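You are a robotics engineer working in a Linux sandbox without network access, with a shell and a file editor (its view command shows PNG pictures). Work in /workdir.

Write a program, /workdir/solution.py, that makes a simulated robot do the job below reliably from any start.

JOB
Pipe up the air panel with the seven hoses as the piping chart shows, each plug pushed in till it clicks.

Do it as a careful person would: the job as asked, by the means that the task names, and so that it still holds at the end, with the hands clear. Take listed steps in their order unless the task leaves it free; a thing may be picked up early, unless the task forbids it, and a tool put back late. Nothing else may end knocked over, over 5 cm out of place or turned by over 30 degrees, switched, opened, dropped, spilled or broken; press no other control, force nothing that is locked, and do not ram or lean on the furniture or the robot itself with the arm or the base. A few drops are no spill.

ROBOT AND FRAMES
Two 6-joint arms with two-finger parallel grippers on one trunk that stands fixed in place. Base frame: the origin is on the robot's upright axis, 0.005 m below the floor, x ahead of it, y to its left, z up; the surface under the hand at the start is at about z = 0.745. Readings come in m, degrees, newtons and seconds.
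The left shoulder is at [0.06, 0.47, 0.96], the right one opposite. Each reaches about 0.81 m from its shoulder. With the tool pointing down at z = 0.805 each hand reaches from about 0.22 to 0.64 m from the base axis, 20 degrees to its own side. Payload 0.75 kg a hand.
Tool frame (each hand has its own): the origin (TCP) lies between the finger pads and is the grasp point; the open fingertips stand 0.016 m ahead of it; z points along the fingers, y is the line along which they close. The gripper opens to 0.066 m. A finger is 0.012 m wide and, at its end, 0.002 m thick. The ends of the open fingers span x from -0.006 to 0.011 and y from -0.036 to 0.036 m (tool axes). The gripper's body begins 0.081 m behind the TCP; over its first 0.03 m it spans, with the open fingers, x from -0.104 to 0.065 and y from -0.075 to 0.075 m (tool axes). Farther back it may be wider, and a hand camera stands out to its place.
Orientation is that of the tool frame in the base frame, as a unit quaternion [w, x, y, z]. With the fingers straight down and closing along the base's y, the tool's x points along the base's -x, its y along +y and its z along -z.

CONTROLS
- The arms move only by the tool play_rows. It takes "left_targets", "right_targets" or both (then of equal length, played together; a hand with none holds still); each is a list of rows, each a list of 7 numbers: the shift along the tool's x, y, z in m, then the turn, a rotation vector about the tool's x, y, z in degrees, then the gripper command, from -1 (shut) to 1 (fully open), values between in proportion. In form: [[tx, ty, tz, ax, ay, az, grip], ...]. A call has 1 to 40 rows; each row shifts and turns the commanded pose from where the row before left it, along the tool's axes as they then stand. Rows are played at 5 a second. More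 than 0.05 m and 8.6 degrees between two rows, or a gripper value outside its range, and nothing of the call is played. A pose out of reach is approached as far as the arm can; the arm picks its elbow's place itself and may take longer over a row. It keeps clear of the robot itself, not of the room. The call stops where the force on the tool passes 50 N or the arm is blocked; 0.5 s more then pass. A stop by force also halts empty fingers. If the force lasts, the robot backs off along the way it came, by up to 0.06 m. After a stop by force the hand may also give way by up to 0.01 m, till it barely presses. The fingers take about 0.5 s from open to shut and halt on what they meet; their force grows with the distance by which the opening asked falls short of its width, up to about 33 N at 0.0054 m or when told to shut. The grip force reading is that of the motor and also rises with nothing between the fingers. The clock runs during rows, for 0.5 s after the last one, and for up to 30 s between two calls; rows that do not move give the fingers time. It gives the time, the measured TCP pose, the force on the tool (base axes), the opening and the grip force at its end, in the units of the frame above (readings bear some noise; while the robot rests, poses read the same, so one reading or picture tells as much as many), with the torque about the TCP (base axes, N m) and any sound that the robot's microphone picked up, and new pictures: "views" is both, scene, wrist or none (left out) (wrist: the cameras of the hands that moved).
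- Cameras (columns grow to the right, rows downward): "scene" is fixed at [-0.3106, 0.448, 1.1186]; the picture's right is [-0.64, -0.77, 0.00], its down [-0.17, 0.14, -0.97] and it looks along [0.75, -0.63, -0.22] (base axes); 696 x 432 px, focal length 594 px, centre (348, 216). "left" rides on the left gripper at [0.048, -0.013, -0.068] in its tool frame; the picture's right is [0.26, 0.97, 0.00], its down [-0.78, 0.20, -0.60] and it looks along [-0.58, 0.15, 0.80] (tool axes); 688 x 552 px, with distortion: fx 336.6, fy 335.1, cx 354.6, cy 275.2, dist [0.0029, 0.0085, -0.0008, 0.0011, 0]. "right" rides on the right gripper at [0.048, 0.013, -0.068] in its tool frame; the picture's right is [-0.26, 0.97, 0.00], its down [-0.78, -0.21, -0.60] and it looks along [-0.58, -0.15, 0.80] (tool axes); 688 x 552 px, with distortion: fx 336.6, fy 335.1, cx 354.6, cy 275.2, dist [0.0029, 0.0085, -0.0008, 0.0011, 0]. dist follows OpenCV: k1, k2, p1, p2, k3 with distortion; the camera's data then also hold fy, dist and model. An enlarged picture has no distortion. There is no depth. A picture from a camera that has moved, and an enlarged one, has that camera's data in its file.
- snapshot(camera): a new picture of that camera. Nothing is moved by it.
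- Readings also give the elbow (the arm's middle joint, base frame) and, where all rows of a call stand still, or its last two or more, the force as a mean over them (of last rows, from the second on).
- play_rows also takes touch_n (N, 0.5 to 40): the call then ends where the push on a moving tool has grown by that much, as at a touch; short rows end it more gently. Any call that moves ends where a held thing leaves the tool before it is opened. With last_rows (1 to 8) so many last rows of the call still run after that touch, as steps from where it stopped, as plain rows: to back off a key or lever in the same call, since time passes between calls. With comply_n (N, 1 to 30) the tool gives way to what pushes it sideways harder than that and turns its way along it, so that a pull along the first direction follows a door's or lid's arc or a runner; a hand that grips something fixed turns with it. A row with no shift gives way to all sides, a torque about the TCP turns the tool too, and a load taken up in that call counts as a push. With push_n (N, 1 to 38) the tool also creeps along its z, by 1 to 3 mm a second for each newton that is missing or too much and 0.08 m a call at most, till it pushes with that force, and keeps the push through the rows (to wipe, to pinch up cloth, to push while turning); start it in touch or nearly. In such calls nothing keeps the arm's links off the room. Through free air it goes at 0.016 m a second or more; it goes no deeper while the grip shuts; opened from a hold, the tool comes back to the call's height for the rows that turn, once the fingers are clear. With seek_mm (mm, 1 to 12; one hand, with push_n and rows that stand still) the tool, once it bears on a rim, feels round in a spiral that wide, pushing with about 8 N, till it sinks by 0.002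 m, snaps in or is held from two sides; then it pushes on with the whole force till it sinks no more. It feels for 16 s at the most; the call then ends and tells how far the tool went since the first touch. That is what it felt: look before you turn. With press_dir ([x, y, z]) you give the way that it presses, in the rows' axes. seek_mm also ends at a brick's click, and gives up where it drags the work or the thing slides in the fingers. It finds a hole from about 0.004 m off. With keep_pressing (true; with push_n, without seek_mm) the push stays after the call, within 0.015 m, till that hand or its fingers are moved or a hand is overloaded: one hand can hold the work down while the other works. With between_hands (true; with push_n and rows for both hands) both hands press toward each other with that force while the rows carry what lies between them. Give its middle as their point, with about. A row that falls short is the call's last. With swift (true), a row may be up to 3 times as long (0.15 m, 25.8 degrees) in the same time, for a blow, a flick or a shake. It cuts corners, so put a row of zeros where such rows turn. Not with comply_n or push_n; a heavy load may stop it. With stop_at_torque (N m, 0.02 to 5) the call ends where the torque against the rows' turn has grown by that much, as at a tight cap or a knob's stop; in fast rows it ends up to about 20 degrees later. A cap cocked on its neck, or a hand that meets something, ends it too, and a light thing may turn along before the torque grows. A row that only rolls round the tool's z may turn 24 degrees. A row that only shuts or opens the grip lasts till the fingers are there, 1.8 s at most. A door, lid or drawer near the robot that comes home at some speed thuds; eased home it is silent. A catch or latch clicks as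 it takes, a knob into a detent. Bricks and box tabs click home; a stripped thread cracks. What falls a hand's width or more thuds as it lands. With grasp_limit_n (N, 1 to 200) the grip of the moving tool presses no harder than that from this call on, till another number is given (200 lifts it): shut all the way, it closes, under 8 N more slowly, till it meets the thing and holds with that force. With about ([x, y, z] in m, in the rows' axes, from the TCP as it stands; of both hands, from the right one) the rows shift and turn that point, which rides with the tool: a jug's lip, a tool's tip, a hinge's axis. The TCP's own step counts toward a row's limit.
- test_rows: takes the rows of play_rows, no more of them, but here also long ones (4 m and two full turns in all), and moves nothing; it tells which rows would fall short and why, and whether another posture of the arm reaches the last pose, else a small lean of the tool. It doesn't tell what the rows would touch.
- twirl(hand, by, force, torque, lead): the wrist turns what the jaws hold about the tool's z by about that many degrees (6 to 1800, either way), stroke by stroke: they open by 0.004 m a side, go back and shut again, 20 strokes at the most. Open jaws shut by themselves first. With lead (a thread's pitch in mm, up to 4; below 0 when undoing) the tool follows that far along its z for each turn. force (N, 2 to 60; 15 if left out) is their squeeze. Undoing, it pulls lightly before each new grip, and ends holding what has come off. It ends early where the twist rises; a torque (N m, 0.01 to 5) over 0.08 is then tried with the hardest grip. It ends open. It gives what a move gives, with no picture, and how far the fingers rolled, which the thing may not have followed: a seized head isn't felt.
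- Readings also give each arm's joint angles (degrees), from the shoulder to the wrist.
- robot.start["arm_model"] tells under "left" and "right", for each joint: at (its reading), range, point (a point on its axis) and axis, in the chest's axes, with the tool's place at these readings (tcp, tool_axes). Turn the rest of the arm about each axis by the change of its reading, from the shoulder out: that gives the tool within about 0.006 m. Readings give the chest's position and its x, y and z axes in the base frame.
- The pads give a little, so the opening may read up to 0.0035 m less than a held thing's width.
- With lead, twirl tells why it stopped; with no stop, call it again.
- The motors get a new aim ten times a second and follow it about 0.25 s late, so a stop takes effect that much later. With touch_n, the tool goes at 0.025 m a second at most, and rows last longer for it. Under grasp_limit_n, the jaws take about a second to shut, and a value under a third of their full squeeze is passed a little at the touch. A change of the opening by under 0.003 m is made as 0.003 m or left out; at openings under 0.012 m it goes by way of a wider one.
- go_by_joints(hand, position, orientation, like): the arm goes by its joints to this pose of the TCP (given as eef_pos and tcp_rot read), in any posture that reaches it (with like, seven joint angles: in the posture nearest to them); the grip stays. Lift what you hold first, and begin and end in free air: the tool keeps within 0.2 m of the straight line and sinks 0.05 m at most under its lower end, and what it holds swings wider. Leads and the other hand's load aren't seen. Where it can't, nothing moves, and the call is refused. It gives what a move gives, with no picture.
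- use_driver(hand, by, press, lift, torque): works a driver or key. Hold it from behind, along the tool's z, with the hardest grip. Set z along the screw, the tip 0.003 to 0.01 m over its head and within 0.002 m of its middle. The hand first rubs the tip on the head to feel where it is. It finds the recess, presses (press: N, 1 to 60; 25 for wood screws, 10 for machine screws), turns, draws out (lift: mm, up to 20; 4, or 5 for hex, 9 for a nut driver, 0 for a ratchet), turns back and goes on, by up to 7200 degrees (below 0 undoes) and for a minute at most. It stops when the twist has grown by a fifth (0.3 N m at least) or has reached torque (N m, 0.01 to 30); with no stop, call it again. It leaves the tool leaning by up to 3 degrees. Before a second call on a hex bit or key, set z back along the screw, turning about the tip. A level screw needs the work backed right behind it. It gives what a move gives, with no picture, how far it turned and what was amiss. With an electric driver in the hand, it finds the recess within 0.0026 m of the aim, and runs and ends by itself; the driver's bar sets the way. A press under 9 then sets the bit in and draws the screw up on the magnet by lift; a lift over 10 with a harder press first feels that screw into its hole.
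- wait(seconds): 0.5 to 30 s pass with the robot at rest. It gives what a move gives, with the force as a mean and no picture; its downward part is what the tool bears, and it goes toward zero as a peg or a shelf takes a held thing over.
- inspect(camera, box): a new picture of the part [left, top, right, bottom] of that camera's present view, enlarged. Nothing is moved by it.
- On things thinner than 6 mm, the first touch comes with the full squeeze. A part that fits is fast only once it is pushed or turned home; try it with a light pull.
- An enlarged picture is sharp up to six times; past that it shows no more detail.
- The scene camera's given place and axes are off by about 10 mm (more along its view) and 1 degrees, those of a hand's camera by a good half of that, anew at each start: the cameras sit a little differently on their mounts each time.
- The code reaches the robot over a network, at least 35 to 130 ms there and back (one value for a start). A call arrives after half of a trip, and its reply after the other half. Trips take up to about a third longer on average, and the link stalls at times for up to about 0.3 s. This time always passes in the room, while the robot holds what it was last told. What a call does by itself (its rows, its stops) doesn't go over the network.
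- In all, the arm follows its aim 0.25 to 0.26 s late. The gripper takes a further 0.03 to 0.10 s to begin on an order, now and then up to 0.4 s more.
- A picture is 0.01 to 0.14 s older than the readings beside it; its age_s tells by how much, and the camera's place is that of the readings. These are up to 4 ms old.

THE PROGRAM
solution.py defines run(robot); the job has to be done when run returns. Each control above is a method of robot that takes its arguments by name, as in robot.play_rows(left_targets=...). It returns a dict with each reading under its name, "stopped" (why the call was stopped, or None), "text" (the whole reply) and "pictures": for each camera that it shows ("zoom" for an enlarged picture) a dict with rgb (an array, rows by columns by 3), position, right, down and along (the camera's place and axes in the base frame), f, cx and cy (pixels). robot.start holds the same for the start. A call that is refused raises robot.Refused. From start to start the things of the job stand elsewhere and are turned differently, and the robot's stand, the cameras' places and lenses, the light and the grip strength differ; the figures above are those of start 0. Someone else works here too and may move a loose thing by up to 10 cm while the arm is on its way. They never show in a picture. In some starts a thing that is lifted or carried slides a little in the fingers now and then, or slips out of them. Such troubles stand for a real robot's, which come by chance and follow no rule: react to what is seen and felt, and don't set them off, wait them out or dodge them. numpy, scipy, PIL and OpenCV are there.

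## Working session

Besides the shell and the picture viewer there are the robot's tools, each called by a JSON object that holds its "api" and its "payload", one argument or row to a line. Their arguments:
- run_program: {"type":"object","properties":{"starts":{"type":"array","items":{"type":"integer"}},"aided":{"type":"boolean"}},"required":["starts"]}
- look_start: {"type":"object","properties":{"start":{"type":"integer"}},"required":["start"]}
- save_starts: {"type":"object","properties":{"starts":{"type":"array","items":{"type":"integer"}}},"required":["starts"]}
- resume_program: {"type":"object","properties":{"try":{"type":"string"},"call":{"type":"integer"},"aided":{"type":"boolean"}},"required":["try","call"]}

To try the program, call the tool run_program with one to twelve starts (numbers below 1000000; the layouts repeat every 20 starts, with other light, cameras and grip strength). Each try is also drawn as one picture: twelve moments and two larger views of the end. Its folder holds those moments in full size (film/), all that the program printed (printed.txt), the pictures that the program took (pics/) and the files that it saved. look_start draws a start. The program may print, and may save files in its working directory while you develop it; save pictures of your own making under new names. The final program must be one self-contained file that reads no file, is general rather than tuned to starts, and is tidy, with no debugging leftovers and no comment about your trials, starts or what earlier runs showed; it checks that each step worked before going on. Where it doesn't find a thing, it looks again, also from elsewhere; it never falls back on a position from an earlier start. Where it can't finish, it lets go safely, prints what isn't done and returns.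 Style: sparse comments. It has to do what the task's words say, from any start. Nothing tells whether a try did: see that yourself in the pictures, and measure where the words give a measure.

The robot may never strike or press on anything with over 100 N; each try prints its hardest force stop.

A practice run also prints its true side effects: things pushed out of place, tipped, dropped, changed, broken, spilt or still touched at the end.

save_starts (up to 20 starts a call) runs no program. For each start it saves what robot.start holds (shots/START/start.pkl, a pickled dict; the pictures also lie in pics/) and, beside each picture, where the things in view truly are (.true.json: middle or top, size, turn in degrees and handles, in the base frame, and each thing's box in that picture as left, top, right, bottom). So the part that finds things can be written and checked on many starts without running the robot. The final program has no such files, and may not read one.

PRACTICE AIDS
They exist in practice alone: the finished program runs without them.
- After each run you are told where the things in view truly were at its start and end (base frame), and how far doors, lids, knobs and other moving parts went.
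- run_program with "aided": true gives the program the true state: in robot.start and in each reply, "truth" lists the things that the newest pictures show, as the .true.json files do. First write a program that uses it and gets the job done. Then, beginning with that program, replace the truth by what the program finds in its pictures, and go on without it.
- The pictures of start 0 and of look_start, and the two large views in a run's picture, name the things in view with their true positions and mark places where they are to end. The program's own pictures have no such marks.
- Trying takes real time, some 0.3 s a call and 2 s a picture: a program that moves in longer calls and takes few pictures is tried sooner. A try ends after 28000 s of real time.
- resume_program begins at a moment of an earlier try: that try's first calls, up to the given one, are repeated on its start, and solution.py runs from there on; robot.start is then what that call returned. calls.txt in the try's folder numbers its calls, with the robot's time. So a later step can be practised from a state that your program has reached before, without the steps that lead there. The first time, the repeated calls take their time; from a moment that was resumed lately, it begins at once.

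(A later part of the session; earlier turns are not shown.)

```bash
cd /workdir && grep -B26 -A3 "GONE" runs/031_start1006/dbg.txt | cut -c1-120; grep -B4 "stopped while grip" runs/031_start1006/dbg.txt | cut -c1-200; grep -B1 "fingers don't" runs/031_start1006/dbg.txt runs/031_start1015/dbg.txt -h | grep width | cut -c1-160; grep "^  hose" runs/031_start1015/dbg.txt | cut -c1-140
```

```text
   F 16 [10.86  0.37  0.38] [-3, 1.5] 0.0 [-20.2, 1.9, 0.2]  
   F 17 [13.46  0.28  0.09] [0, -1.5] 0.0 [-24.1, -1.6, 4.5] click 
  order [[3, 8], [7, 9], [5, 6], [4, 2], [0, 1], [10, 12], [11, 13]] options [(0.5, 3), (6.2, 6), (6.3, 5), (8.5, [11, 1
STEP 2 168 call 79 connect blue [ 406. -171.] 10 to 3 right 15 0 sure 99
  loose [-1.51 -1.16  0.02] turn 1.8 tilt 0.3 q 0.89
  down [ 0.75 -0.16  0.87]   down [ 0.93  0.09 -0.76]   width 0.0122 32.7
  hold [ 2.45 -0.04 11.51] pitch 15.2 q 0.85 0.0122
  hold [ 2.47  0.   11.44] pitch 15.4 q 0.93 0.0122
  roll 30.0 bore [-0.33 -0.48 -0.62]
  peck [0.  0.5] [-1.39 -0.16  0.76] [ 2.23 -0.27  0.26]
   F 7 [ 4.03 -0.17  0.51] [0, 1] 0.0 [-5.2, 1.8, -4.1]  
   F 11 [ 6.78 -0.74  0.73] [0, 1] 0.0 [-8.6, 2.5, -3.8]  
   F 11 [ 8.45 -0.51  0.83] [0, 1] 0.0 [-15.7, -3.5, 0.9]  
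   F 14 [ 8.62 -0.59  0.9 ] [0, 3.5] 0.0 [-18.5, -1.6, -1.2]  
   F 16 [ 8.9  -0.6   0.78] [-3, 1.5] 0.0 [-20.1, 2.3, 1.1]  
   F 17 [ 9.56 -0.26  0.54] [0, -1.5] 0.0 [-22.9, -4.3, 3.9]  
   F 18 [ 9.66 -0.16  0.54] [3, 1.5] 0.0 [-21.3, -4.3, 0.9]  
   F 19 [ 9.85 -0.19  0.56] [0, 5] -0.1 [-24.1, -0.2, -2.3]  
   F 20 [ 9.74 -0.1   0.27] [0, 1] -0.6 [0.4, -1.7, 3.3]  
   F 21 [ 9.7  -0.09  0.28] [0, 3.5] -1.0 [0.7, -1.5, 0.5]  
   F 22 [ 9.72 -0.05  0.28] [-3, 1.5] -2.8 [-1.7, -2.2, 1.8]  
   F 23 [ 9.74 -0.1   0.15] [0, -1.5] -2.0 [-3.1, -3.4, 5.4]  
   F 24 [ 9.7  -0.09  0.2 ] [3, 1.5] -1.3 [-2.1, -2.0, -0.1]  
   F 25 [9.73 0.03 0.17] [0, 5] -3.0 [-4.2, -3.9, -0.3]  
   F 26 [9.73 0.06 0.26] [0, 1] -3.5 [-3.8, -4.0, -0.1]  
   F 27 [9.68 0.01 0.22] [0, 3.5] -4.0 [-5.5, -4.7, -4.6]  
GONE 3
  order [[3, 8], [6, 5], [4, 2], [1, 0], [7, 9], [10, 12], [13, 11]] options [(0.7, 3), (6.4, 6), (8.5, [13, 11]), (9.8,
STEP 3 239 call 121 connect blue [390.  33.] 55 to 3 left 15 0 sure 17
  loose [-2.56  0.55  4.88] turn 3.7 tilt 0.8 q 0.85
   F 21 [12.56  0.25  1.2 ] [0, 3.5] 0.0 [-21.2, 3.4, -4.6] click 
  order [[11, 13]] options [(3.0, [11, 13])]
  consider green [11, 13] now 10.5 after 0.9 total 2.3
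STEP 26 1255 call 634 shift green [11, 13] right hose [ 282. -517.] -> [ 312. -637.] 0.034
  hose 1.0 0.8   down [-0.09  1.44  0.1 ]   down [ 0.1   1.43 -0.13] TROUBLE stopped while gripping ['', 'and): the force on the tool passed its limit at 62 N (the reading'] 
  hose 1.5 0.87   down [-1.84  0.64  0.53]   down [-1.82  0.43  0.48]   width 0.0004 32.4
  hose -6.0 0.76   down [ 0.37  0.3  -1.08]   width 0.0009 20.9
  hose -3.5 0.84   down [-0.81 -1.21 -0.71]   width 0.0 21.0
  hose -3.5 0.85   down [-0.65  0.86 -0.72]   width 0.0004 20.6
  hose -4.5 0.8   down [ 0.1  -0.56 -0.84]   width 0.0 19.3
  hose -1.0 0.84   down [-0.8  -0.3  -0.83]   width 0.0025 20.9
  hose 0.5 0.84   down [-0.92 -0.67 -0.86]   width 0.0029 21.6
  hose 2.0 0.83   down [ 0.36 -0.32 -1.08]   width 0.0025 21.3
  hose -0.5 0.84   down [-0.36 -0.75 -1.08]   width 0.0027 21.1
  hose -6.0 0.76   down [ 0.37  0.3  -1.08]   width 0.0009 20.9
  hose 4.5 0.82   down [-3.01 -0.31 -0.91]   width 0.0016 20.6
  hose -1.0 0.84   down [-0.23  1.36  1.25]   down [-0.16  0.7   1.01]   width 0.0027 21.2
  hose -3.5 0.84   down [-0.81 -1.21 -0.71]   width 0.0 21.0
  hose -3.5 0.85   down [-0.65  0.86 -0.72]   width 0.0004 20.6
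  hose -4.5 0.8   down [ 0.1  -0.56 -0.84]   width 0.0 19.3
  hose 0.0 0.88   down [-1.03  1.11 -0.61]   width 0.0016 21.3
  hose -1.0 0.85   down [-0.37  2.1   0.76]   down [-0.26  2.1   0.65]   width 0.0025 20.6
```

```bash
cd /workdir; wc -l src/*.py; cat final.sh; cat src/f_table.py
```

```text
   213 src/a_base.py
   173 src/b_arm.py
   275 src/c_panel.py
   107 src/d_plug.py
    34 src/dev.py
   100 src/e_cal.py
   343 src/f_table.py
   264 src/g_plan.py
   148 src/h_hand.py
   109 src/i_ins.py
   108 src/j_job.py
    38 src/y_cal.py
    22 src/y_dbg.py
    24 src/y_map.py
    42 src/y_pick.py
    10 src/y_res.py
    10 src/z_cal.py
    12 src/z_e1.py
     8 src/z_e2.py
    23 src/z_e3.py
    23 src/z_e4.py
    37 src/z_exp6.py
    12 src/z_exp7.py
    24 src/z_exp8.py
  2159 total
cd /workdir; cat src/[a-j]_*.py | grep -v '# dbg$' | sed 's/^def main(robot)/def run(robot)/' > solution.py


COLOURS = list(HUES)
LENGTHS = {"blue": 0.392, "yellow": 0.285, "red": 0.325, "green": 0.333}
PARTNER = {a: b for _, *pair in CHART for a, b in (pair, pair[::-1])}
STEP, NO_WAY = 3 * MM, 45.0


def patch(along, across):
    return np.stack(np.meshgrid(along, across), -1).reshape(-1, 2) * MM


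def laid_out(offsets, centre, angle):
    """Offsets (along, across) placed at centres with headings; they become the last axis but one."""
    way = heading(np.asarray(angle))[..., None, :2]
    return np.asarray(centre)[..., None, :2] + offsets[:, :1] * way + offsets[:, 1:] * way[..., ::-1] * [-1, 1]


def matchings(items):
    if not items:
        yield []
    for k in range(1, len(items)):
        for rest in matchings(items[1:k] + items[k + 1:]):
            yield [(items[0], items[k])] + rest


def resample(line, count):
    run = np.r_[0, np.cumsum(norm(np.diff(line, axis=0)))]
    return np.stack([np.interp(np.linspace(0, run[-1], count), run, v) for v in line.T], -1)


def bearing(v):
    return np.arctan2(v[..., 1], v[..., 0])


class End:
    """A plug, loose on the table or in a port; score tells how well it was seen."""

    def __init__(self, colour, centre, angle, port=None, score=1.0):
        self.colour, self.centre, self.angle, self.port, self.score = colour, centre, angle, port, score

    def along(self, distance):
        return self.centre + distance * heading(self.angle)


class Hose:
    """Two ends and the course between them; sure tells how clearly they belong together."""

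    POINTS = 41

    def __init__(self, ends, path, sure):
        self.ends, self.colour, self.sure = ends, ends[0].colour, sure
        tips = [end.along(0 if end.port is None else 0.015)[:2] for end in ends]
        self.course = resample(np.vstack([tips[0], path, tips[1]]), 6 * self.POINTS - 5)
        self.line, self.length = self.course[::6], LENGTHS[self.colour] + 2 * FERRULE_END
        self.free = [k for k in (0, -1) if ends[k].port is None]
        self.ports, self.covers = None, {}

    def turning(self, yaw):
        """How far the hose will turn from end to end once both plugs point this way."""
        a, b = (end.angle for end in self.ends)
        angles = np.r_[a + np.pi, bearing(np.diff(self.course, axis=0)), b]
        return wrap(np.diff(angles)).sum() + wrap(a - yaw) - wrap(b - yaw)


class Table:
    """A map of the hoses' colours in front of the panel, one millimetre a cell."""

    SHAPE = (520, 1240)

    def __init__(self, panel):
        self.panel, self.layers, self.filled = panel, {}, {}
        self.ends, self.hoses, self.doubtful = [], [], []
        self.seen = self.scores = self.clutter = self.raised = None
        self.corner = np.array([0.11, panel.par[1] - 0.95, panel.table + 5 * MM])
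        self.points = self.corner + np.moveaxis(np.indices(self.SHAPE + (1,))[..., 0], 0, -1) * MM
        local = panel.local(self.points)
        self.area = (local[..., 0] < -14 * MM) & (local[..., 1] < 0.25) & (local[..., 1] > -0.93)

    def sample(self, field, points, outside=0.0):
        cells = np.moveaxis((points[..., :2] - self.corner[:2]) / MM, -1, 0)
        return ndi.map_coordinates(field, cells, order=1, cval=outside)

    def paint(self, field, end, half_length, half_width, value):
        box = laid_out(CORNERS * 2 * [half_length, half_width], end.centre, end.angle)
        cv2.fillConvexPoly(field, np.int32(16 * (box - self.corner[:2])[:, ::-1] / MM), value, shift=4)

    def cells(self, line):
        return [np.int32(np.round((line - self.corner[:2])[:, ::-1] / MM))]

    def outline(self, line):
        """Distance from a hose's course; below zero inside its loop."""
        blank = np.ones(self.SHAPE, np.uint8)
        distance = cv2.distanceTransform(cv2.polylines(blank, self.cells(line), False, 0), cv2.DIST_L2, 5) * MM
        return np.where(cv2.fillPoly(blank, self.cells(line), 0), distance, -distance)

    def take(self, views):
        for station, view in views.items():
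            self.panel.settle(view)
            first, last = np.clip((view.eye[1] - self.corner[1]) / MM + np.array([-260, 260]), 0, self.SHAPE[1] - 2)
            part = np.s_[:, int(first):int(last) + 2]
            uv = view.project(self.points[part]).astype(np.float32)
            seen = self.area[part] & (cv2.remap(np.uint8(~view.arm.blind), uv, None, cv2.INTER_NEAREST) > 0)
            if seen.sum() > 5000:
                rgb = cv2.remap(view.rgb, uv, None, cv2.INTER_LINEAR)
                grey = np.median(rgb[seen], axis=0)
                scores = [cv2.morphologyEx(s, cv2.MORPH_TOPHAT, np.ones((35, 35))) for s in colour_scores(rgb, grey)]
                slant = np.where(seen, np.abs(self.points[part][..., 1] - view.eye[1]), 1.0)
                self.layers[station] = view, grey, part, slant, scores
        least = np.ones(self.SHAPE)
        for _, _, part, slant, _ in self.layers.values():
            least[part] = np.minimum(least[part], slant)
        self.seen, self.scores = least < 1, np.zeros((4,) + self.SHAPE, np.float32)
        for _, _, part, slant, scores in self.layers.values():
            for total, score in zip(self.scores, scores):
                total[part] = np.maximum(total[part], score * (slant < np.minimum(least[part] + 0.016, 1)))

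    def nearest_view(self, point):
        return min(self.layers.values(), key=lambda layer: abs(layer[0].eye[1] - point[1]))[:2]

    def seat(self, port):
        return self.panel.mouth(port) - 11 * MM * self.panel.inward

    def mapped(self, point):
        """Where a point above the table shows on the map."""
        eye = self.nearest_view(point)[0].eye
        return eye + (point - eye) * (eye[2] - self.corner[2]) / (eye[2] - point[2])

    def in_port(self, port):
        return End(self.filled[port], self.mapped(self.seat(port)), self.panel.yaw, port)

    def loop(self, colour, ports):
        """The course that a hose takes between two ports."""
        a, b = (self.seat(p) - FERRULE_END * self.panel.inward for p in ports)
        t = np.linspace(0, 1, 41)[:, None]
        loops = (a + (b - a) * t * t * (3 - 2 * t)
                 - np.arange(0.05, 0.3, 0.005)[:, None, None] * 3 * t * (1 - t) * self.panel.inward)
        best = np.abs(norm(np.diff(loops, axis=1)).sum(1) - LENGTHS[colour]).argmin()
        return np.vstack([self.panel.mouth(ports[0]), loops[best], self.panel.mouth(ports[1])])[:, :2]

    def shows_plug(self, port):
        view, grey = self.nearest_view(self.seat(port))
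        spots = view.project(self.seat(port) + np.arange(-8, 1, 2)[:, None] * MM * self.panel.inward)
        score = colour_scores(view.rgb, grey)[COLOURS.index(self.filled[port])]
        return sample(score, spots).mean() > 0.2

    def stands_out(self, port):
        """Whether the plug's bright ferrule begins farther from the port than that of a seated one."""
        view, out = self.nearest_view(self.seat(port))[0], np.arange(17, 34, 0.2) * MM * self.panel.scale
        spots = view.project(self.panel.mouth(port) - out[:, None] * self.panel.inward)
        pale = sample(np.float32(view.rgb.min(2)), spots)
        return out[ndi.gaussian_filter1d(pale, 5, order=1).argmax()] > 25.5 * MM * self.panel.scale

    def lying(self, colour, place, angle, score):
        return End(colour, np.r_[place, self.panel.table + SLEEVE_R * self.panel.scale], wrap(angle), score=score)

    def find_plugs(self, colour, count):
        s, k = self.panel.scale, COLOURS.index(colour)
        own, others = self.scores[k].copy(), np.delete(self.scores, k, 0).max(0)
        for port in self.filled:
            if self.filled[port] == colour:
                self.paint(own, self.in_port(port), 18 * MM, 12 * MM, 0)
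        inside = patch(np.linspace(-10.5, 10.5, 8), np.linspace(-5, 5, 5)) * s
        sides = patch(np.linspace(-10, 10, 6), [-9.5, 9.5]) * s
        beyond = patch([-18, -15.5, 15.5, 18], np.linspace(-5, 5, 5)) * s
        tail = patch(np.linspace(21.5, 29, 6), [0]) * s
        angles, plugs = np.radians(np.arange(0, 180, 5)), []
        cells = np.argwhere(ndi.uniform_filter(own, 11) > 0.5)
        centres = self.corner[:2] + cells[cells.sum(1) % 2 == 0] * MM

        def fits(places):
            mean = [self.sample(field, laid_out(offsets, places[:, None], angles)).mean(-1)
                    for field, offsets in ((own, inside), (others, inside), (own, sides), (own, beyond))]
            return mean[0] + 0.6 * np.minimum(mean[1], 0.3) - 0.45 * mean[2] - 0.8 * mean[3]

        score = fits(centres)
        while len(plugs) < count and score.size and score.max() > 0.6:
            i, j = np.unravel_index(score.argmax(), score.shape)
            fan = angles[j] + np.array([[0], [np.pi]]) + np.radians([-10, -5, 0, 5, 10])
            hose = self.sample(own, laid_out(tail, centres[i], fan)).mean(-1).max(-1)
            plugs.append(self.lying(colour, centres[i], angles[j] + np.pi * (hose[0] > hose[1]), score[i, j]))
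            if abs(hose[0] - hose[1]) < 0.55:
                self.doubtful.append(plugs[-1])
            plugs[-1].tag = '%.2f %.1f' % (score.max(), abs(hose[0] - hose[1]))  # dbg
            self.paint(own, plugs[-1], 12 * MM, 6 * MM, 0)
            near = norm(centres - centres[i]) < 0.035
            score[near] = fits(centres[near])
        return plugs

    def hose_cost(self, colour):
        k = COLOURS.index(colour)
        own, cover = self.scores[k].copy(), np.delete(self.scores, k, 0).max(0)
        for end in self.ends:
            if end.colour == colour:
                self.paint(own, end, 13 * MM, 8 * MM, 0)
            self.paint(cover, end, 22 * MM, 4 * MM, 0.7)
        own /= np.maximum(0.5, cv2.dilate(own, np.ones((5, 5))))
        return 1 - np.maximum.reduce([own, 0.7 * cv2.dilate(cover, np.ones((3, 3))), np.float32(0.65) * ~self.seen])

    def trace(self, start, ends, cost):
        """Follow the hose from a plug by a beam search: the cheapest way to each other plug, and to none."""
        back, length = -(FERRULE_END + 2 * MM) * self.panel.scale, LENGTHS[start.colour]
        tails, angles = np.array([e.along(back)[:2] for e in ends]), np.array([e.angle for e in ends])
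        raised = np.array([e.port is not None for e in ends]) * 1.0
        lengths, leeway = np.array([[length], [0.035]]) + [[0.012], [0.025]] * (raised + (start.port is not None))
        turns = np.array([-0.3, -0.18, -0.1, -0.04, 0, 0.04, 0.1, 0.18, 0.3])
        place = laid_out(patch([0], [-4, -2, 0, 2, 4]), start.along(back), start.angle)
        angle, total = np.full(5, start.angle + np.pi), np.array([1.0, 0.3, 0, 0.3, 1.0])
        history, best = [], {}
        for n in range(1, int(1.2 * length / STEP)):
            angle = (angle[:, None] + turns).ravel()
            parent = np.arange(len(angle)) // len(turns)
            place = place[parent] + STEP * heading(angle)[:, :2]
            total = (total[:, None] + 5 * turns ** 2).ravel() + self.sample(cost, place, 0.35)
            order = total.argsort()
            key = np.int64(np.c_[place / (1.5 * MM), angle / 0.12] + 4096) @ [1, 1 << 14, 1 << 28]
            order = order[np.sort(np.unique(key[order], return_index=True)[1])]
            region = np.int64(place[order] / 0.012 + 512) @ [1, 1024]
            grouped, rank = region.argsort(kind="stable"), np.empty(len(order), int)
            rank[grouped] = np.arange(len(order)) - np.searchsorted(region[grouped], region[grouped])
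            order = order[(rank < 30) & (total[order] < total.min() + 16)][:900]
            place, angle, total = place[order], angle[order], total[order]
            history.append((place, parent[order]))
            closing = (total[:, None] + (norm(place[:, None] - tails) / ((4 + 3 * raised) * MM)) ** 2
                       + (wrap(angle[:, None] - angles) / 0.4) ** 2 + ((n * STEP / lengths - 1) / leeway) ** 2)
            for end, column in zip(ends, closing.T):
                if end is not start and column.min() < best.get(end, (NO_WAY,))[0]:
                    best[end] = column.min(), n, column.argmin()
            if n * STEP < 0.95 * length:
                best[None] = total[0], n, 0
        found = {}
        for end, (value, n, i) in best.items():
            path = []
            for place, parent in history[n - 1::-1]:
                path.append(place[i])
                i = parent[i]
            found[end] = value, np.array(path[::-1])
        return found

    def orient(self, plug, ends, cost):
        """Turn a plug round if its hose is better followed from its other end."""
        prices = {}
        for angle in (plug.angle, wrap(plug.angle + np.pi)):
            plug.angle = angle
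            best = min(value + 5 * (end is None) for end, (value, _) in self.trace(plug, ends, cost).items())
            prices[angle] = best - 1.5 * np.cos(angle - self.panel.yaw)
        plug.angle = min(prices, key=prices.get)

    def join(self, a, b, ways, sure):
        """The hose between two ends; where the second isn't seen, it is taken to be where the hose runs out."""
        if b is None:
            path = ways[a][None][1]
            way = unit(path[-1] - path[-6])
            return Hose([a, self.lying(a.colour, path[-1] + 0.035 * way, bearing(way), 0.0)], path, sure)
        halves = [ways[end][None][1][:int(0.45 * LENGTHS[a.colour] / STEP)] for end in (a, b)]
        found = [(NO_WAY, np.vstack([halves[0], halves[1][::-1]]))]
        found += [(ways[x][y][0], ways[x][y][1][::step]) for x, y, step in ((a, b, 1), (b, a, -1)) if y in ways[x]]
        return Hose([a, b], min(found, key=lambda way: way[0])[1], sure)

    def pair(self, colour, count, cost, before):
        """Find which ends belong together, from the hoses' courses and from what was known before."""
        ends = [e for e in self.ends if e.colour == colour]
        for plug in self.doubtful:
            if plug in ends:
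                self.orient(plug, ends, cost)
        ways = {end: self.trace(end, ends, cost) for end in ends}

        def link(a, b):
            return min(ways[a].get(b, (NO_WAY,))[0], ways[b].get(a, (NO_WAY,))[0])

        ends = [a for a in ends if a.score > 0.76 or any(link(a, b) < 25 for b in ends)]
        price = np.full((count, count), 0.6 * NO_WAY)
        for (i, a), (j, b) in itertools.combinations(enumerate(ends), 2):
            price[i, j] = link(a, b) if a.port is None or b.port is None else 1000
            for old in before:
                for x, y in (old.ends, old.ends[::-1]):
                    shifts = norm(np.array([x.centre - a.centre, y.centre - b.centre])[:, :2])
                    price[i, j] -= (old.colour == colour) * min(old.sure, 15) / np.prod(1 + (shifts / 0.04) ** 2)
        ranked = sorted((sum(price[p] for p in pairs), pairs) for pairs in matchings(list(range(count))))
        for i, j in ranked[0][1]:
            sure = min([value for value, pairs in ranked if (i, j) not in pairs] + [np.inf]) - ranked[0][0]
            if i < len(ends):
                self.hoses.append(self.join(ends[i], ends[j] if j < len(ends) else None, ways, sure))
                ends[i].tag = getattr(ends[i], 'tag', '') + ' p%.0f s%.0f' % (price[i, j], min(sure, 99))  # dbg

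    def find_covers(self, hose):
        """Note the hoses that lie on this one, and at which of its points."""
        own = self.sample(self.scores[COLOURS.index(hose.colour)], hose.course)
        for other in self.hoses:
            meeting = norm(hose.course[:, None] - other.course).min(1) < 3 * MM
            if other.colour == hose.colour:
                under = meeting & (len(hose.free) == 2 > len(other.free))
            else:
                under = meeting & (self.sample(self.scores[COLOURS.index(other.colour)], hose.course) > own + 0.35)
            if under.any():
                hose.covers[other] = np.flatnonzero(under) // 6

    def identify(self):
        """Find all hoses anew; True if every plug is accounted for."""
        before, self.hoses, self.ends, self.doubtful, counts = self.hoses, [], [], [], {}
        for colour in COLOURS:
            ports = [port for c, *pair in CHART if c == colour for port in pair]
            empty = sum(port not in self.filled for port in ports)
            held = [self.in_port(port) for port in ports if port in self.filled and PARTNER[port] not in self.filled]
            self.ends += self.find_plugs(colour, empty) + held
            counts[colour] = empty + len(held)
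        costs = {colour: self.hose_cost(colour) for colour in COLOURS}
        for colour in COLOURS:
            if any(end.colour == colour for end in self.ends):
                self.pair(colour, counts[colour], costs[colour], before)
        found = sum(end.score > 0 for hose in self.hoses for end in hose.ends)
        for colour, *ports in CHART:
            if all(port in self.filled for port in ports):
                ends = [self.in_port(port) for port in ports]
                self.hoses.append(self.join(*ends, {end: self.trace(end, ends, costs[colour]) for end in ends}, 0.0))
        self.clutter, self.raised = np.maximum(self.scores.max(0), ~self.area), np.zeros(self.SHAPE, np.float32)
        for hose in self.hoses:
            self.find_covers(hose)
            for k, half in ((0, hose.line[:21]), (-1, hose.line[20:])):
                if k in hose.free:
                    self.paint(self.clutter, hose.ends[k], 24 * MM, 2.5 * MM, 1)
                else:
                    cv2.polylines(self.raised, self.cells(half), False, 1, 6)
        return found == sum(counts.values())

    def crowding(self, centre, angle, inner, outer):
        """How much lies or hangs where the fingers come down, so many millimetres to either side."""
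        strip = np.arange(inner, outer + 0.1, 1.5)
        offsets, nearer = (patch(np.arange(-10, 5, 2), np.r_[side, -side]) for side in (strip, strip - 4))
        above = np.array([self.mapped(centre + h * MM * UP) for h in (8, 20, 32, 44)])
        hanging = self.sample(self.raised, laid_out(nearer, above, angle)).max(1) * [1, 1, 0.7, 0.35]
        return max(np.sort(self.sample(self.clutter, laid_out(offsets, centre, angle), 1.0))[-3:].mean(), hanging.max())

    def room(self, hose):
        """Distance from all but this hose."""
        field = self.clutter.copy()
        cv2.polylines(field, self.cells(hose.course), False, 0, 10)
        for k in hose.free:
            self.paint(field, hose.ends[k], 27 * MM, 10 * MM, 0)
        for other in self.hoses:
            if other is not hose:
                cv2.polylines(field, self.cells(other.course), False, 1, 4)
        return cv2.distanceTransform(np.uint8((field < 0.4) & self.area), cv2.DIST_L2, 5) * MM
```

```bash
cd /workdir; cat src/g_plan.py src/j_job.py
```

```text
Shift = namedtuple("Shift", "arm plug point R radius target turned height")
Connect = namedtuple("Connect", "arm plug port pitch roll opening")
CARRY, DRAG = 0.085, 0.034


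def grip_point(centre, R, radius):
    """TCP place for taking a lying round thing as deep as the table allows."""
    p = centre - R @ [1 * MM, 0, 12 * MM]
    lowest = p[..., 2] + (R[..., 2, :] @ fingers(2 * radius).reshape(-1, 3).T).min(-1)
    return p + R[..., 2] * (np.maximum(0, centre[..., 2] - radius - lowest) / R[..., 2, 2])[..., None]


def reach_cost(arm, p, R):
    room = arm.chain.solve(p, R)[1]
    return np.where(room > 0.06, (np.maximum(0, 0.35 - room) / 0.25) ** 2, np.inf)


def ramp(value, start, full):
    return np.clip((value - start) / (full - start), 0, 1)


class Reach:
    """What it costs each arm to take a plug from the table and to push it into a port."""

    PITCHES, ROLLS = np.array([10, 15, 20, 25, 30]), np.array([0, -8, 8, -15, 15])
    HAND = np.vstack([*fingers(0.024), np.transpose(grid([-0.03, 0.065], [-0.075, 0.075], [-0.081])), [0.07, 0, -0.05]])
    FIRST, CELL, COUNT = np.array([0.2, -0.76, -np.pi]), np.array([0.03, 0.04, np.pi / 9]), (16, 39, 19)

    def __init__(self, arms, table):
        self.arms, self.table, self.panel, self.failed = arms, table, table.panel, []
        self.pushes = {(arm, port): self.push_costs(arm, port) for arm in arms for port in PARTNER}
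        x, y, angle = (self.FIRST + self.CELL * np.argwhere(np.ones(self.COUNT))).T
        centres, R = np.c_[x, y, np.full(len(x), self.panel.table + SLEEVE_R)], tool_axes(np.degrees(angle), 17)
        self.grips = {arm: self.grip_costs(arm, centres, R, SLEEVE_R).clip(0, 9).reshape(self.COUNT) for arm in arms}

    def push_costs(self, arm, port):
        point = self.table.seat(port)
        pitch, roll = grid(self.PITCHES, -arm.side * np.arange(0, 41, 8))
        R = tool_axes(np.degrees(self.panel.yaw), pitch, roll)
        cost = reach_cost(arm, point - 0.012 * R[..., 2], R) + ((roll - usual_roll(arm, point)) / 15) ** 2
        lever = abs(np.cross(point - arm.chain.shoulder, self.panel.inward)[2])
        return cost.reshape(len(self.PITCHES), -1).min(1) + (max(0, lever - 0.4) / 0.07) ** 2

    def push(self, arm, port):
        return self.pushes[arm, port] + 1.5 * min(2, self.failed.count((arm, port)))

    def grip_costs(self, arm, centre, R, radius):
        p = grip_point(centre, R, radius)
        x, y, z = np.moveaxis(self.panel.local(p[..., None, :] + self.HAND @ np.swapaxes(R, -1, -2)), -1, 0)
        hits = (x > -0.022) & (y < 0.06) & (y > -0.76) & (z < np.where(y > -0.03, 0.05, 0.02))
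        at_trunk = np.minimum(norm(p[..., :2]), norm((p - 0.1 * R[..., 2])[..., :2])) < 0.265
        return np.where(hits.any(-1) | at_trunk | self.meets_plug(p, R, radius), np.inf, reach_cost(arm, p, R))

    def meets_plug(self, p, R, radius):
        """Whether the fingers, which thicken toward the hand, would meet a plug that sits in its port."""
        plugs = np.reshape([self.table.seat(port) - out * self.panel.inward
                            for port in self.table.filled for out in (0, SLEEVE_HALF)], (-1, 3))
        x, y, z = np.moveaxis((plugs - p[..., None, :]) @ R, -1, 0)
        return ((np.abs(x) < 0.016 - 0.3 * z) & (np.abs(y) < radius + 0.02 - 0.47 * z)).any(-1)

    def way(self, plug, port):
        """The best way to take a plug to a port: (cost, arm, pitch, roll)."""
        pitch, roll = grid(self.PITCHES, self.ROLLS)
        R, ways = tool_axes(np.degrees(plug.angle), pitch, roll), []
        for arm in self.arms:
            cost = (np.repeat(self.push(arm, port), len(self.ROLLS)) + self.grip_costs(arm, plug.centre, R, SLEEVE_R)
                    + (roll / 11) ** 2 + ((pitch - 15) / 14) ** 2 + (roll * pitch / 210) ** 2)
            ways.append((cost.min(), arm, pitch[cost.argmin()], roll[cost.argmin()]))
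        return min(ways, key=lambda way: way[0])

    def estimate(self, places, angles, port):
        """The same roughly, for many places; where no arm can do it, nearer to the port is better."""
        cells = ((np.c_[places, wrap(angles)] - self.FIRST) / self.CELL).T
        cost = np.min([ndi.map_coordinates(self.grips[arm], cells, order=1, cval=9) + self.push(arm, port).min()
                       for arm in self.arms], axis=0)
        return 0.3 * np.minimum(cost, 7) + ramp(cost, 4.5, 7) * (3 + 25 * norm(places - self.table.seat(port)[:2]))


class Planner:
    """Chooses the next step. A hose is laid only over hoses that it won't trap, and a plug is carried
    only where its hose won't hook another; till then hoses are shifted on the table."""

    def __init__(self, arms, table):
        self.arms, self.table, self.panel, self.reach = arms, table, table.panel, Reach(arms, table)
        self.tried, self.shifts = [], []
        self.loops = {}
        for colour, a, b in CHART:
            self.loops[a] = self.loops[b] = table.outline(table.loop(colour, (a, b)))

    def failures(self, point):
        return sum(norm(spot[:2] - point[:2]) < 0.015 for spot in self.tried)

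    def assign(self):
        """Give each unfinished hose its ports, so that it will lie without a twist."""
        hoses = [hose for hose in self.table.hoses if hose.free]
        vacant = [(colour, pair) for colour, *pair in CHART if not any(port in self.table.filled for port in pair)]
        for hose in sorted(hoses, key=lambda hose: -hose.line[:, 1].mean()):
            a, b = (end.port for end in hose.ends)
            if len(hose.free) == 2:
                pair = vacant.pop([colour for colour, _ in vacant].index(hose.colour))[1]
                hose.ports = pair if hose.turning(self.panel.yaw) > 0 else pair[::-1]
            else:
                hose.ports = [PARTNER[b], b] if a is None else [a, PARTNER[a]]
        return hoses

    def snag(self, hose, lines, outline, margin, crossings=None):
        """How badly a hose in these courses is held under another that one of its plugs has to cross."""
        part = np.linspace(0, 1, Hose.POINTS)
        depth = np.min([np.abs(part + k) for k in hose.free], axis=0)
        gaps = self.table.sample(outline, lines, 1.0)
        if crossings is not None and len(hose.free) == 1:
            gaps[..., depth > depth[crossings].max() + 0.05] = 1.0
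        routes = [lines[..., k, None, :] * part[:, None] + self.table.seat(hose.ports[k])[:2] * (1 - part[:, None])
                  for k in hose.free]
        crossed = np.abs(self.table.sample(outline, np.concatenate(routes, -2), 1.0)).min(-1) < margin
        touching = np.abs(gaps) < margin
        return (crossed & touching.any(-1)) * (3.5 + 3 * (touching * depth).max(-1) + 6 * (gaps < margin).mean(-1))

    def badness(self, hose, lines, angles, snares, room, stuck):
        """How ill a hose in these courses lies for being plugged in."""
        table, local = self.table, self.panel.local(lines)
        cost = sum(weight * self.snag(hose, lines, *snare) for weight, *snare in snares)
        cost = cost + 4 * (table.sample(room, lines, 1.0) < 7 * MM).mean(-1)
        cost = cost + 25 * np.maximum(0, -0.33 - local[..., 0].min(-1))
        cost = cost + 2 * ramp((local[:, 0, 1] - local[:, -1, 1]) * np.sign(hose.ports[1] - hose.ports[0]), 0.02, -0.01)
        for k in hose.free:
            place, (x, y) = lines[:, k], local[:, k].T
            rest = lines[:, :-12] if k else lines[:, 12:]
            gap = np.minimum(table.sample(room, place), norm(rest - place[:, None]).min(-1) - 3 * MM)
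            outside = np.maximum.reduce([0 * x, -0.28 - x, y - 0.16, -0.82 - y, np.abs(place[:, 1]) - 0.66])
            cost = (cost + 4 * ramp(gap, 0.028, 0.012) + 3 * ramp(x, -0.085, -0.04) + 200 * outside
                    + self.reach.estimate(place, angles[k], hose.ports[k]))
        if stuck:
            cost = cost + 5 * ramp(norm(lines[:, stuck] - hose.line[stuck]).max(1), 0.04, 0.01)
        return cost

    def holds(self, hose):
        """The best place for each arm to take hold of each part of a hose: (cost, index, arm, point, R, radius)."""
        table, last, places, best = self.table, Hose.POINTS - 1, [], {}
        for k in hose.free:
            plug = hose.ends[k]
            places += [(0.06 * abs(d), -k * last, plug.along(d * MM), plug.angle, radius)
                       for d, radius in ((0, SLEEVE_R), (-7, SLEEVE_R), (7, SLEEVE_R), (23, STEM_R)) if plug.score]
        for i in range(3 if 0 in hose.free else 15, last - (2 if -1 in hose.free else 14)):
            point, angle = np.r_[hose.line[i], self.panel.table + HOSE_R], bearing(hose.line[i + 1] - hose.line[i - 1])
            shows = table.sample(table.scores[COLOURS.index(hose.colour)], point[None])[0] > 0.3
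            if shows and self.panel.local(point)[0] > -0.315:
                places += [(0.7, i, point, angle + turn, HOSE_R) for turn in (0, np.pi)]
        pitch, roll = grid([0, 10, 20, 30], [0, -8, 8])
        for cost, i, point, angle, radius in places:
            inner = radius / MM + 3.5
            cost += (12 * table.crowding(point, angle, inner, inner + 5) + 3 * self.failures(point)
                     + 1.5 * table.crowding(point, angle, inner + 6, inner + 12)
                     + 1.5 * self.shifts.count((hose.colour, radius)))
            R = tool_axes(np.degrees(angle), pitch, roll)
            for arm in self.arms:
                costs = cost + self.reach.grip_costs(arm, point, R, radius) + (pitch / 25) ** 2 + (roll / 10) ** 2
                part = arm, i if radius > HOSE_R else -1 - i // 6
                if costs.min() < best.get(part, (np.inf,))[0]:
                    best[part] = costs.min(), i, arm, point, R[costs.argmin()], radius
        return best.values()

    @staticmethod
    def dragged(hose, i, travel):
        """Roughly the courses of a hose after one of its points has been moved, and the strain on it."""
        lines, strain = hose.line + travel[:, None], np.zeros(len(travel))
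        for k, side in ((0, np.arange(i, -1, -1)), (-1, np.arange(i, Hose.POINTS))):
            length, chord = hose.length * (len(side) - 1) / (Hose.POINTS - 1), norm(hose.line[i] - hose.line[k])
            if length:
                span = hose.line[i] + travel - hose.line[k]
                excess = np.maximum(0, norm(span) - max(chord, min(0.95 * length, 0.1 + 0.33 * length)))
                follow = unit(span) * excess[:, None] * (k in hose.free)
                lines[:, side] += np.linspace(0, 1, len(side))[:, None] * (follow - travel)[:, None]
                strain += 20 * np.maximum(0, travel @ unit(hose.line[side[:8][-1]] - hose.line[i]) - 0.4 * norm(travel))
                strain += 400 * np.maximum(0, norm(span) - max(chord, 0.8 * length)) * (k not in hose.free)
        return lines, strain

    def shift(self, hose, snares, stuck):
        """The move that most betters how a hose lies, and by how much it does."""
        table, room, found = self.table, self.table.room(hose), []
        travel = np.transpose(grid(*[np.arange(-0.3, 0.301, 0.015)] * 2))
        travel = travel[(norm(travel) > 0.025) & (norm(travel) < 0.31)]
        for cost, i, arm, point, R, radius in self.holds(hose):
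            lines, strain = self.dragged(hose, i, travel)
            angles = [bearing(lines[:, 0] - lines[:, 2]), bearing(lines[:, -1] - lines[:, -3])]
            plug, turned = None, R
            if radius > HOSE_R:
                plug, angles[i > 0] = hose.ends[i > 0], np.full(len(travel), self.panel.yaw)
                turned = rot(UP * (self.panel.yaw - plug.angle)) @ R
            targets = point + np.c_[travel, np.zeros(len(travel))]
            routes = point[:2] + np.linspace(0, 1, 30)[:, None, None] * travel
            blocked = table.sample(room, routes).min(0) < radius + 5 * MM
            after = self.badness(hose, lines, angles, snares, room, stuck)
            for other in hose.covers:
                after = after + 6 * (np.abs(table.sample(table.outline(other.line), routes, 1.0)).min(0) < 6 * MM)
            total = (after + cost + strain + 7 * norm(travel) + (0.5 if plug else 3) * blocked
                     + 3 * ramp(table.sample(room, targets), 0.02, 0.01)
                     + 200 * np.maximum(0, np.abs(self.panel.local(targets)[:, 0] + 0.21) - 0.14)
                     + self.reach.grip_costs(arm, targets, np.tile(turned, (len(targets), 1, 1)), radius))
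            k = total.argmin()
            found.append((total[k], after[k] + 0.5 * cost,
                          Shift(arm, plug, point, R, radius, targets[k], turned, CARRY if blocked[k] else DRAG)))
            GUESS[total[k]] = lines[k]  # dbg
        total, after, move = min(found, key=lambda f: f[0], default=(np.inf, 0, None))
        now = self.badness(hose, hose.line[None], [np.array([end.angle]) for end in hose.ends], snares, room, stuck)[0]
        note('  consider', hose.colour, hose.ports, 'now %.1f after %.1f total %.1f' % (now, after, total)); GUESS['best'] = GUESS.get(total)  # dbg
        return (move, now - after) if np.isfinite(total) else (None, -np.inf)

    def connection(self, hose, k):
        """The step that plugs in one end as it lies, and its cost; None if the fingers can't get at it."""
        table, plug, port = self.table, hose.ends[k], hose.ports[k]
        cost, arm, pitch, roll = self.reach.way(plug, port)
        near, wide = (table.crowding(plug.centre, plug.angle, *strip) for strip in ((10, 14), (15, 19)))
        if not plug.score or near > max(0.4, 0.2 + 0.1 * len(self.shifts)) or cost > 7:
            return None
        cost = 0.3 * cost + 3 * near + 0.5 * wide + 2 * self.failures(plug.centre)
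        if len(hose.free) == 2:
            here, mate, seat = self.panel.local(np.array([plug.centre, hose.ends[-1 - k].centre, table.seat(port)]))
            aside = (mate[1] - seat[1]) * np.sign(port - PARTNER[port])
            cost += 1.5 * ramp(aside, 0.035, 0) + 4 * ramp(aside, 0.005, -0.02)
            cost += 0.8 * ramp(mate[0] + 0.5 * (seat[0] - here[0]), -0.08, -0.03)
        return cost, Connect(arm, plug, port, pitch, roll, 0.025 if wide < 0.3 else 0.021)

    def choose(self):
        """The hose to work on and the next step, or None."""
        hoses, options = self.assign(), []
        snares = {hose: {other: (1, self.table.outline(other.line), 0.012, at) for other, at in hose.covers.items()}
                  for hose in hoses}
        caught = {hose: {other: self.snag(hose, hose.line, *snare[1:]) for other, snare in snares[hose].items()}
                  for hose in hoses}
        harm = {(a, b): self.snag(b, b.line, self.loops[a.ports[0]], 0.016) * (len(a.free) == 2)
                for a, b in itertools.permutations(hoses, 2)}
        before = {(a, b): harm[a, b] + caught[a].get(b, 0) + (b in a.covers) + 6 * (len(a.free) > len(b.free))
                  for a, b in harm}
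        orders = sorted(((sum(before[pair] for pair in itertools.combinations(order, 2)), order)
                         for order in itertools.permutations(hoses)), key=lambda o: o[0])
        for hose in hoses:
            base = next(cost for cost, order in orders if order[0] is hose) - orders[0][0]
            base += 12 * ramp(hose.sure, 10, 0) * (len(hose.free) == 1)
            trouble = sum(caught[hose].values()) + sum(harm[hose, other] for other in hoses if other is not hose)
            steps = {k: self.connection(hose, k) for k in hose.free}
            options += [(base + trouble + step[0], hose, step[1]) for step in steps.values() if step]
            stuck = [k for k in hose.free if not steps[k] or self.failures(hose.ends[k].centre)]
            base += 2.5 + 1.2 * len(self.shifts)
            if stuck or any(caught[hose].values()):
                spent = sum(norm(hose.line - spot[:2]).min() < 0.015 for spot in self.tried)
                options.append((base + 0.5 + 0.7 * spent, hose, (list(snares[hose].values()), stuck)))
            ahead = 1, self.loops[hose.ports[0]], 0.022
            options += [(base, other, ([ahead, *snares[other].values()], []))
                        for other in hoses if harm.get((hose, other))]
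        options.sort(key=lambda o: o[0])
        note('  order', [h.ports for h in orders[0][1]], 'options', [(round(float(o[0]), 1), o[2].port if isinstance(o[2], Connect) else o[1].ports) for o in options[:5]])  # dbg
        for _, hose, step in options:
            if not isinstance(step, Connect):
                later = [(0.3, self.loops[other.ports[0]], 0.018) for other in orders[0][1][:orders[0][1].index(hose)]]
                stuck = step[1]
                step, gain = self.shift(hose, step[0] + later, stuck)
                if gain < (-8 if stuck else 0.7):
                    continue
            self.shifts = [] if isinstance(step, Connect) else self.shifts + [(hose.colour, step.radius)]
            return hose, step
        return None


class Job:
    """Looks and acts in turn till every port has clicked and is seen to hold its plug."""

    def __init__(self, arms, panel, survey):
        self.arms, self.panel, self.table = arms, panel, Table(panel)
        self.table.take(survey)
        self.planner, self.stale = Planner(arms, self.table), set()
        self.clicked, self.presses = set(), []
        self.disturb(panel.mouth(0), panel.mouth(13), by=0.08)
        self.stale -= set(survey)

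    def disturb(self, *points, by=0.02):
        """Mark the stretch of table round these points to be looked at again."""
        y = np.concatenate([np.atleast_2d(p)[:, 1] for p in points])
        self.stale |= {station for station in STATIONS if y.min() - by - 0.085 < station < y.max() + by + 0.085}

    def look(self, everywhere=False, x=LOOKOUTS[0]):
        table = self.table
        if everywhere:
            self.disturb(self.panel.mouth(0), self.panel.mouth(13), by=0.16)
        table.take(overlook(self.arms, self.stale, x))
        self.stale = set()
        for port in [port for port in table.filled if not table.shows_plug(port)]:
            note('GONE', port)  # dbg
            del table.filled[port]
            self.clicked.discard(port)
        if not table.identify() and not everywhere:
            self.look(True)

    def seated(self, port):
        return port in self.clicked and not self.table.stands_out(port)

    def press_home(self, port):
        reach = self.planner.reach
        arm = min(self.arms, key=lambda arm: reach.push(arm, port)[2])
        note('STEP', STEPS[0], ROBOT.t, 'call', ROBOT.n, 'press', port, arm.name, 'AGAIN' * (port in self.clicked))  # dbg
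        reach.failed.append((arm, port))
        self.presses.append(port)
        self.disturb(self.table.seat(port))
        if Hand(arm, self.panel).press_home(self.table.filled[port], port):
            self.clicked.add(port)

    def do(self, hose, step):
        hand, tried = Hand(step.arm, self.panel), self.planner.tried
        show(self, hose, step)  # dbg
        if isinstance(step, Shift):
            self.disturb(hose.line, step.target)
            tried.append(step.point)
            hand.shift(hose.colour, step)
            return
        self.disturb(hose.line, self.table.seat(step.port))
        tried.append(step.plug.centre)
        if hand.connect(*step[1:]):
            self.clicked.add(step.port)
        self.table.filled[step.port] = hose.colour
        step.plug.centre = self.table.in_port(step.port).centre
        del tried[-1], tried[:2]

    def clear_hands(self):
        for arm in self.arms:
            place = arm.pose()[0]
            if place[2] < self.panel.table + 0.12:
                self.disturb(place, by=0.1)
                Hand(arm, self.panel).let_go()

    def step(self, idle):
        """Look, then do the next thing; False if nothing could be begun."""
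        self.look(idle or len(self.table.filled) == len(PORTS), LOOKOUTS[idle])
        snap(self)  # dbg
        short = [port for port in self.table.filled if not self.seated(port) and self.presses.count(port) < 5]
        choice = None if short else self.planner.choose()
        if short:
            self.press_home(short[0])
        elif choice:
            self.do(*choice)
        return bool(short or choice)

    def run(self):
        idle = 0
        for _ in range(90):
            try:
                idle = 0 if self.step(idle) else idle + 1
            except Exception as trouble:
                print(f"Trying again: {trouble}")
                note('TROUBLE', trouble, [(a.reply['stopped'] or '')[25:90] for a in self.arms], '' if isinstance(trouble, Trouble) else traceback.format_exc())  # dbg
                idle = 0 if isinstance(trouble, Trouble) else idle + 1
                self.clear_hands()
            if idle == len(LOOKOUTS) or idle and all(map(self.seated, PARTNER)):
                return


def main(robot):
    arms = [Arm(robot, "left"), Arm(robot, "right")]
    arms[0].other, arms[1].other = arms[::-1]
    job = None
    try:
        job = Job(arms, *find_panel(arms))
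        note('panel', job.panel.par * [1000, 1000, 1000, 57.3, 100])  # dbg
        job.run()
    except Exception as trouble:
        print(f"Giving up: {trouble}")
    for arm in arms:
        arm.park()
    for colour, a, b in CHART:
        done = job and job.seated(a) and job.seated(b)
        print(f"{'Clicked home' if done else 'Not done'}: the {colour} hose from {PORTS[a]} to {PORTS[b]}")
```

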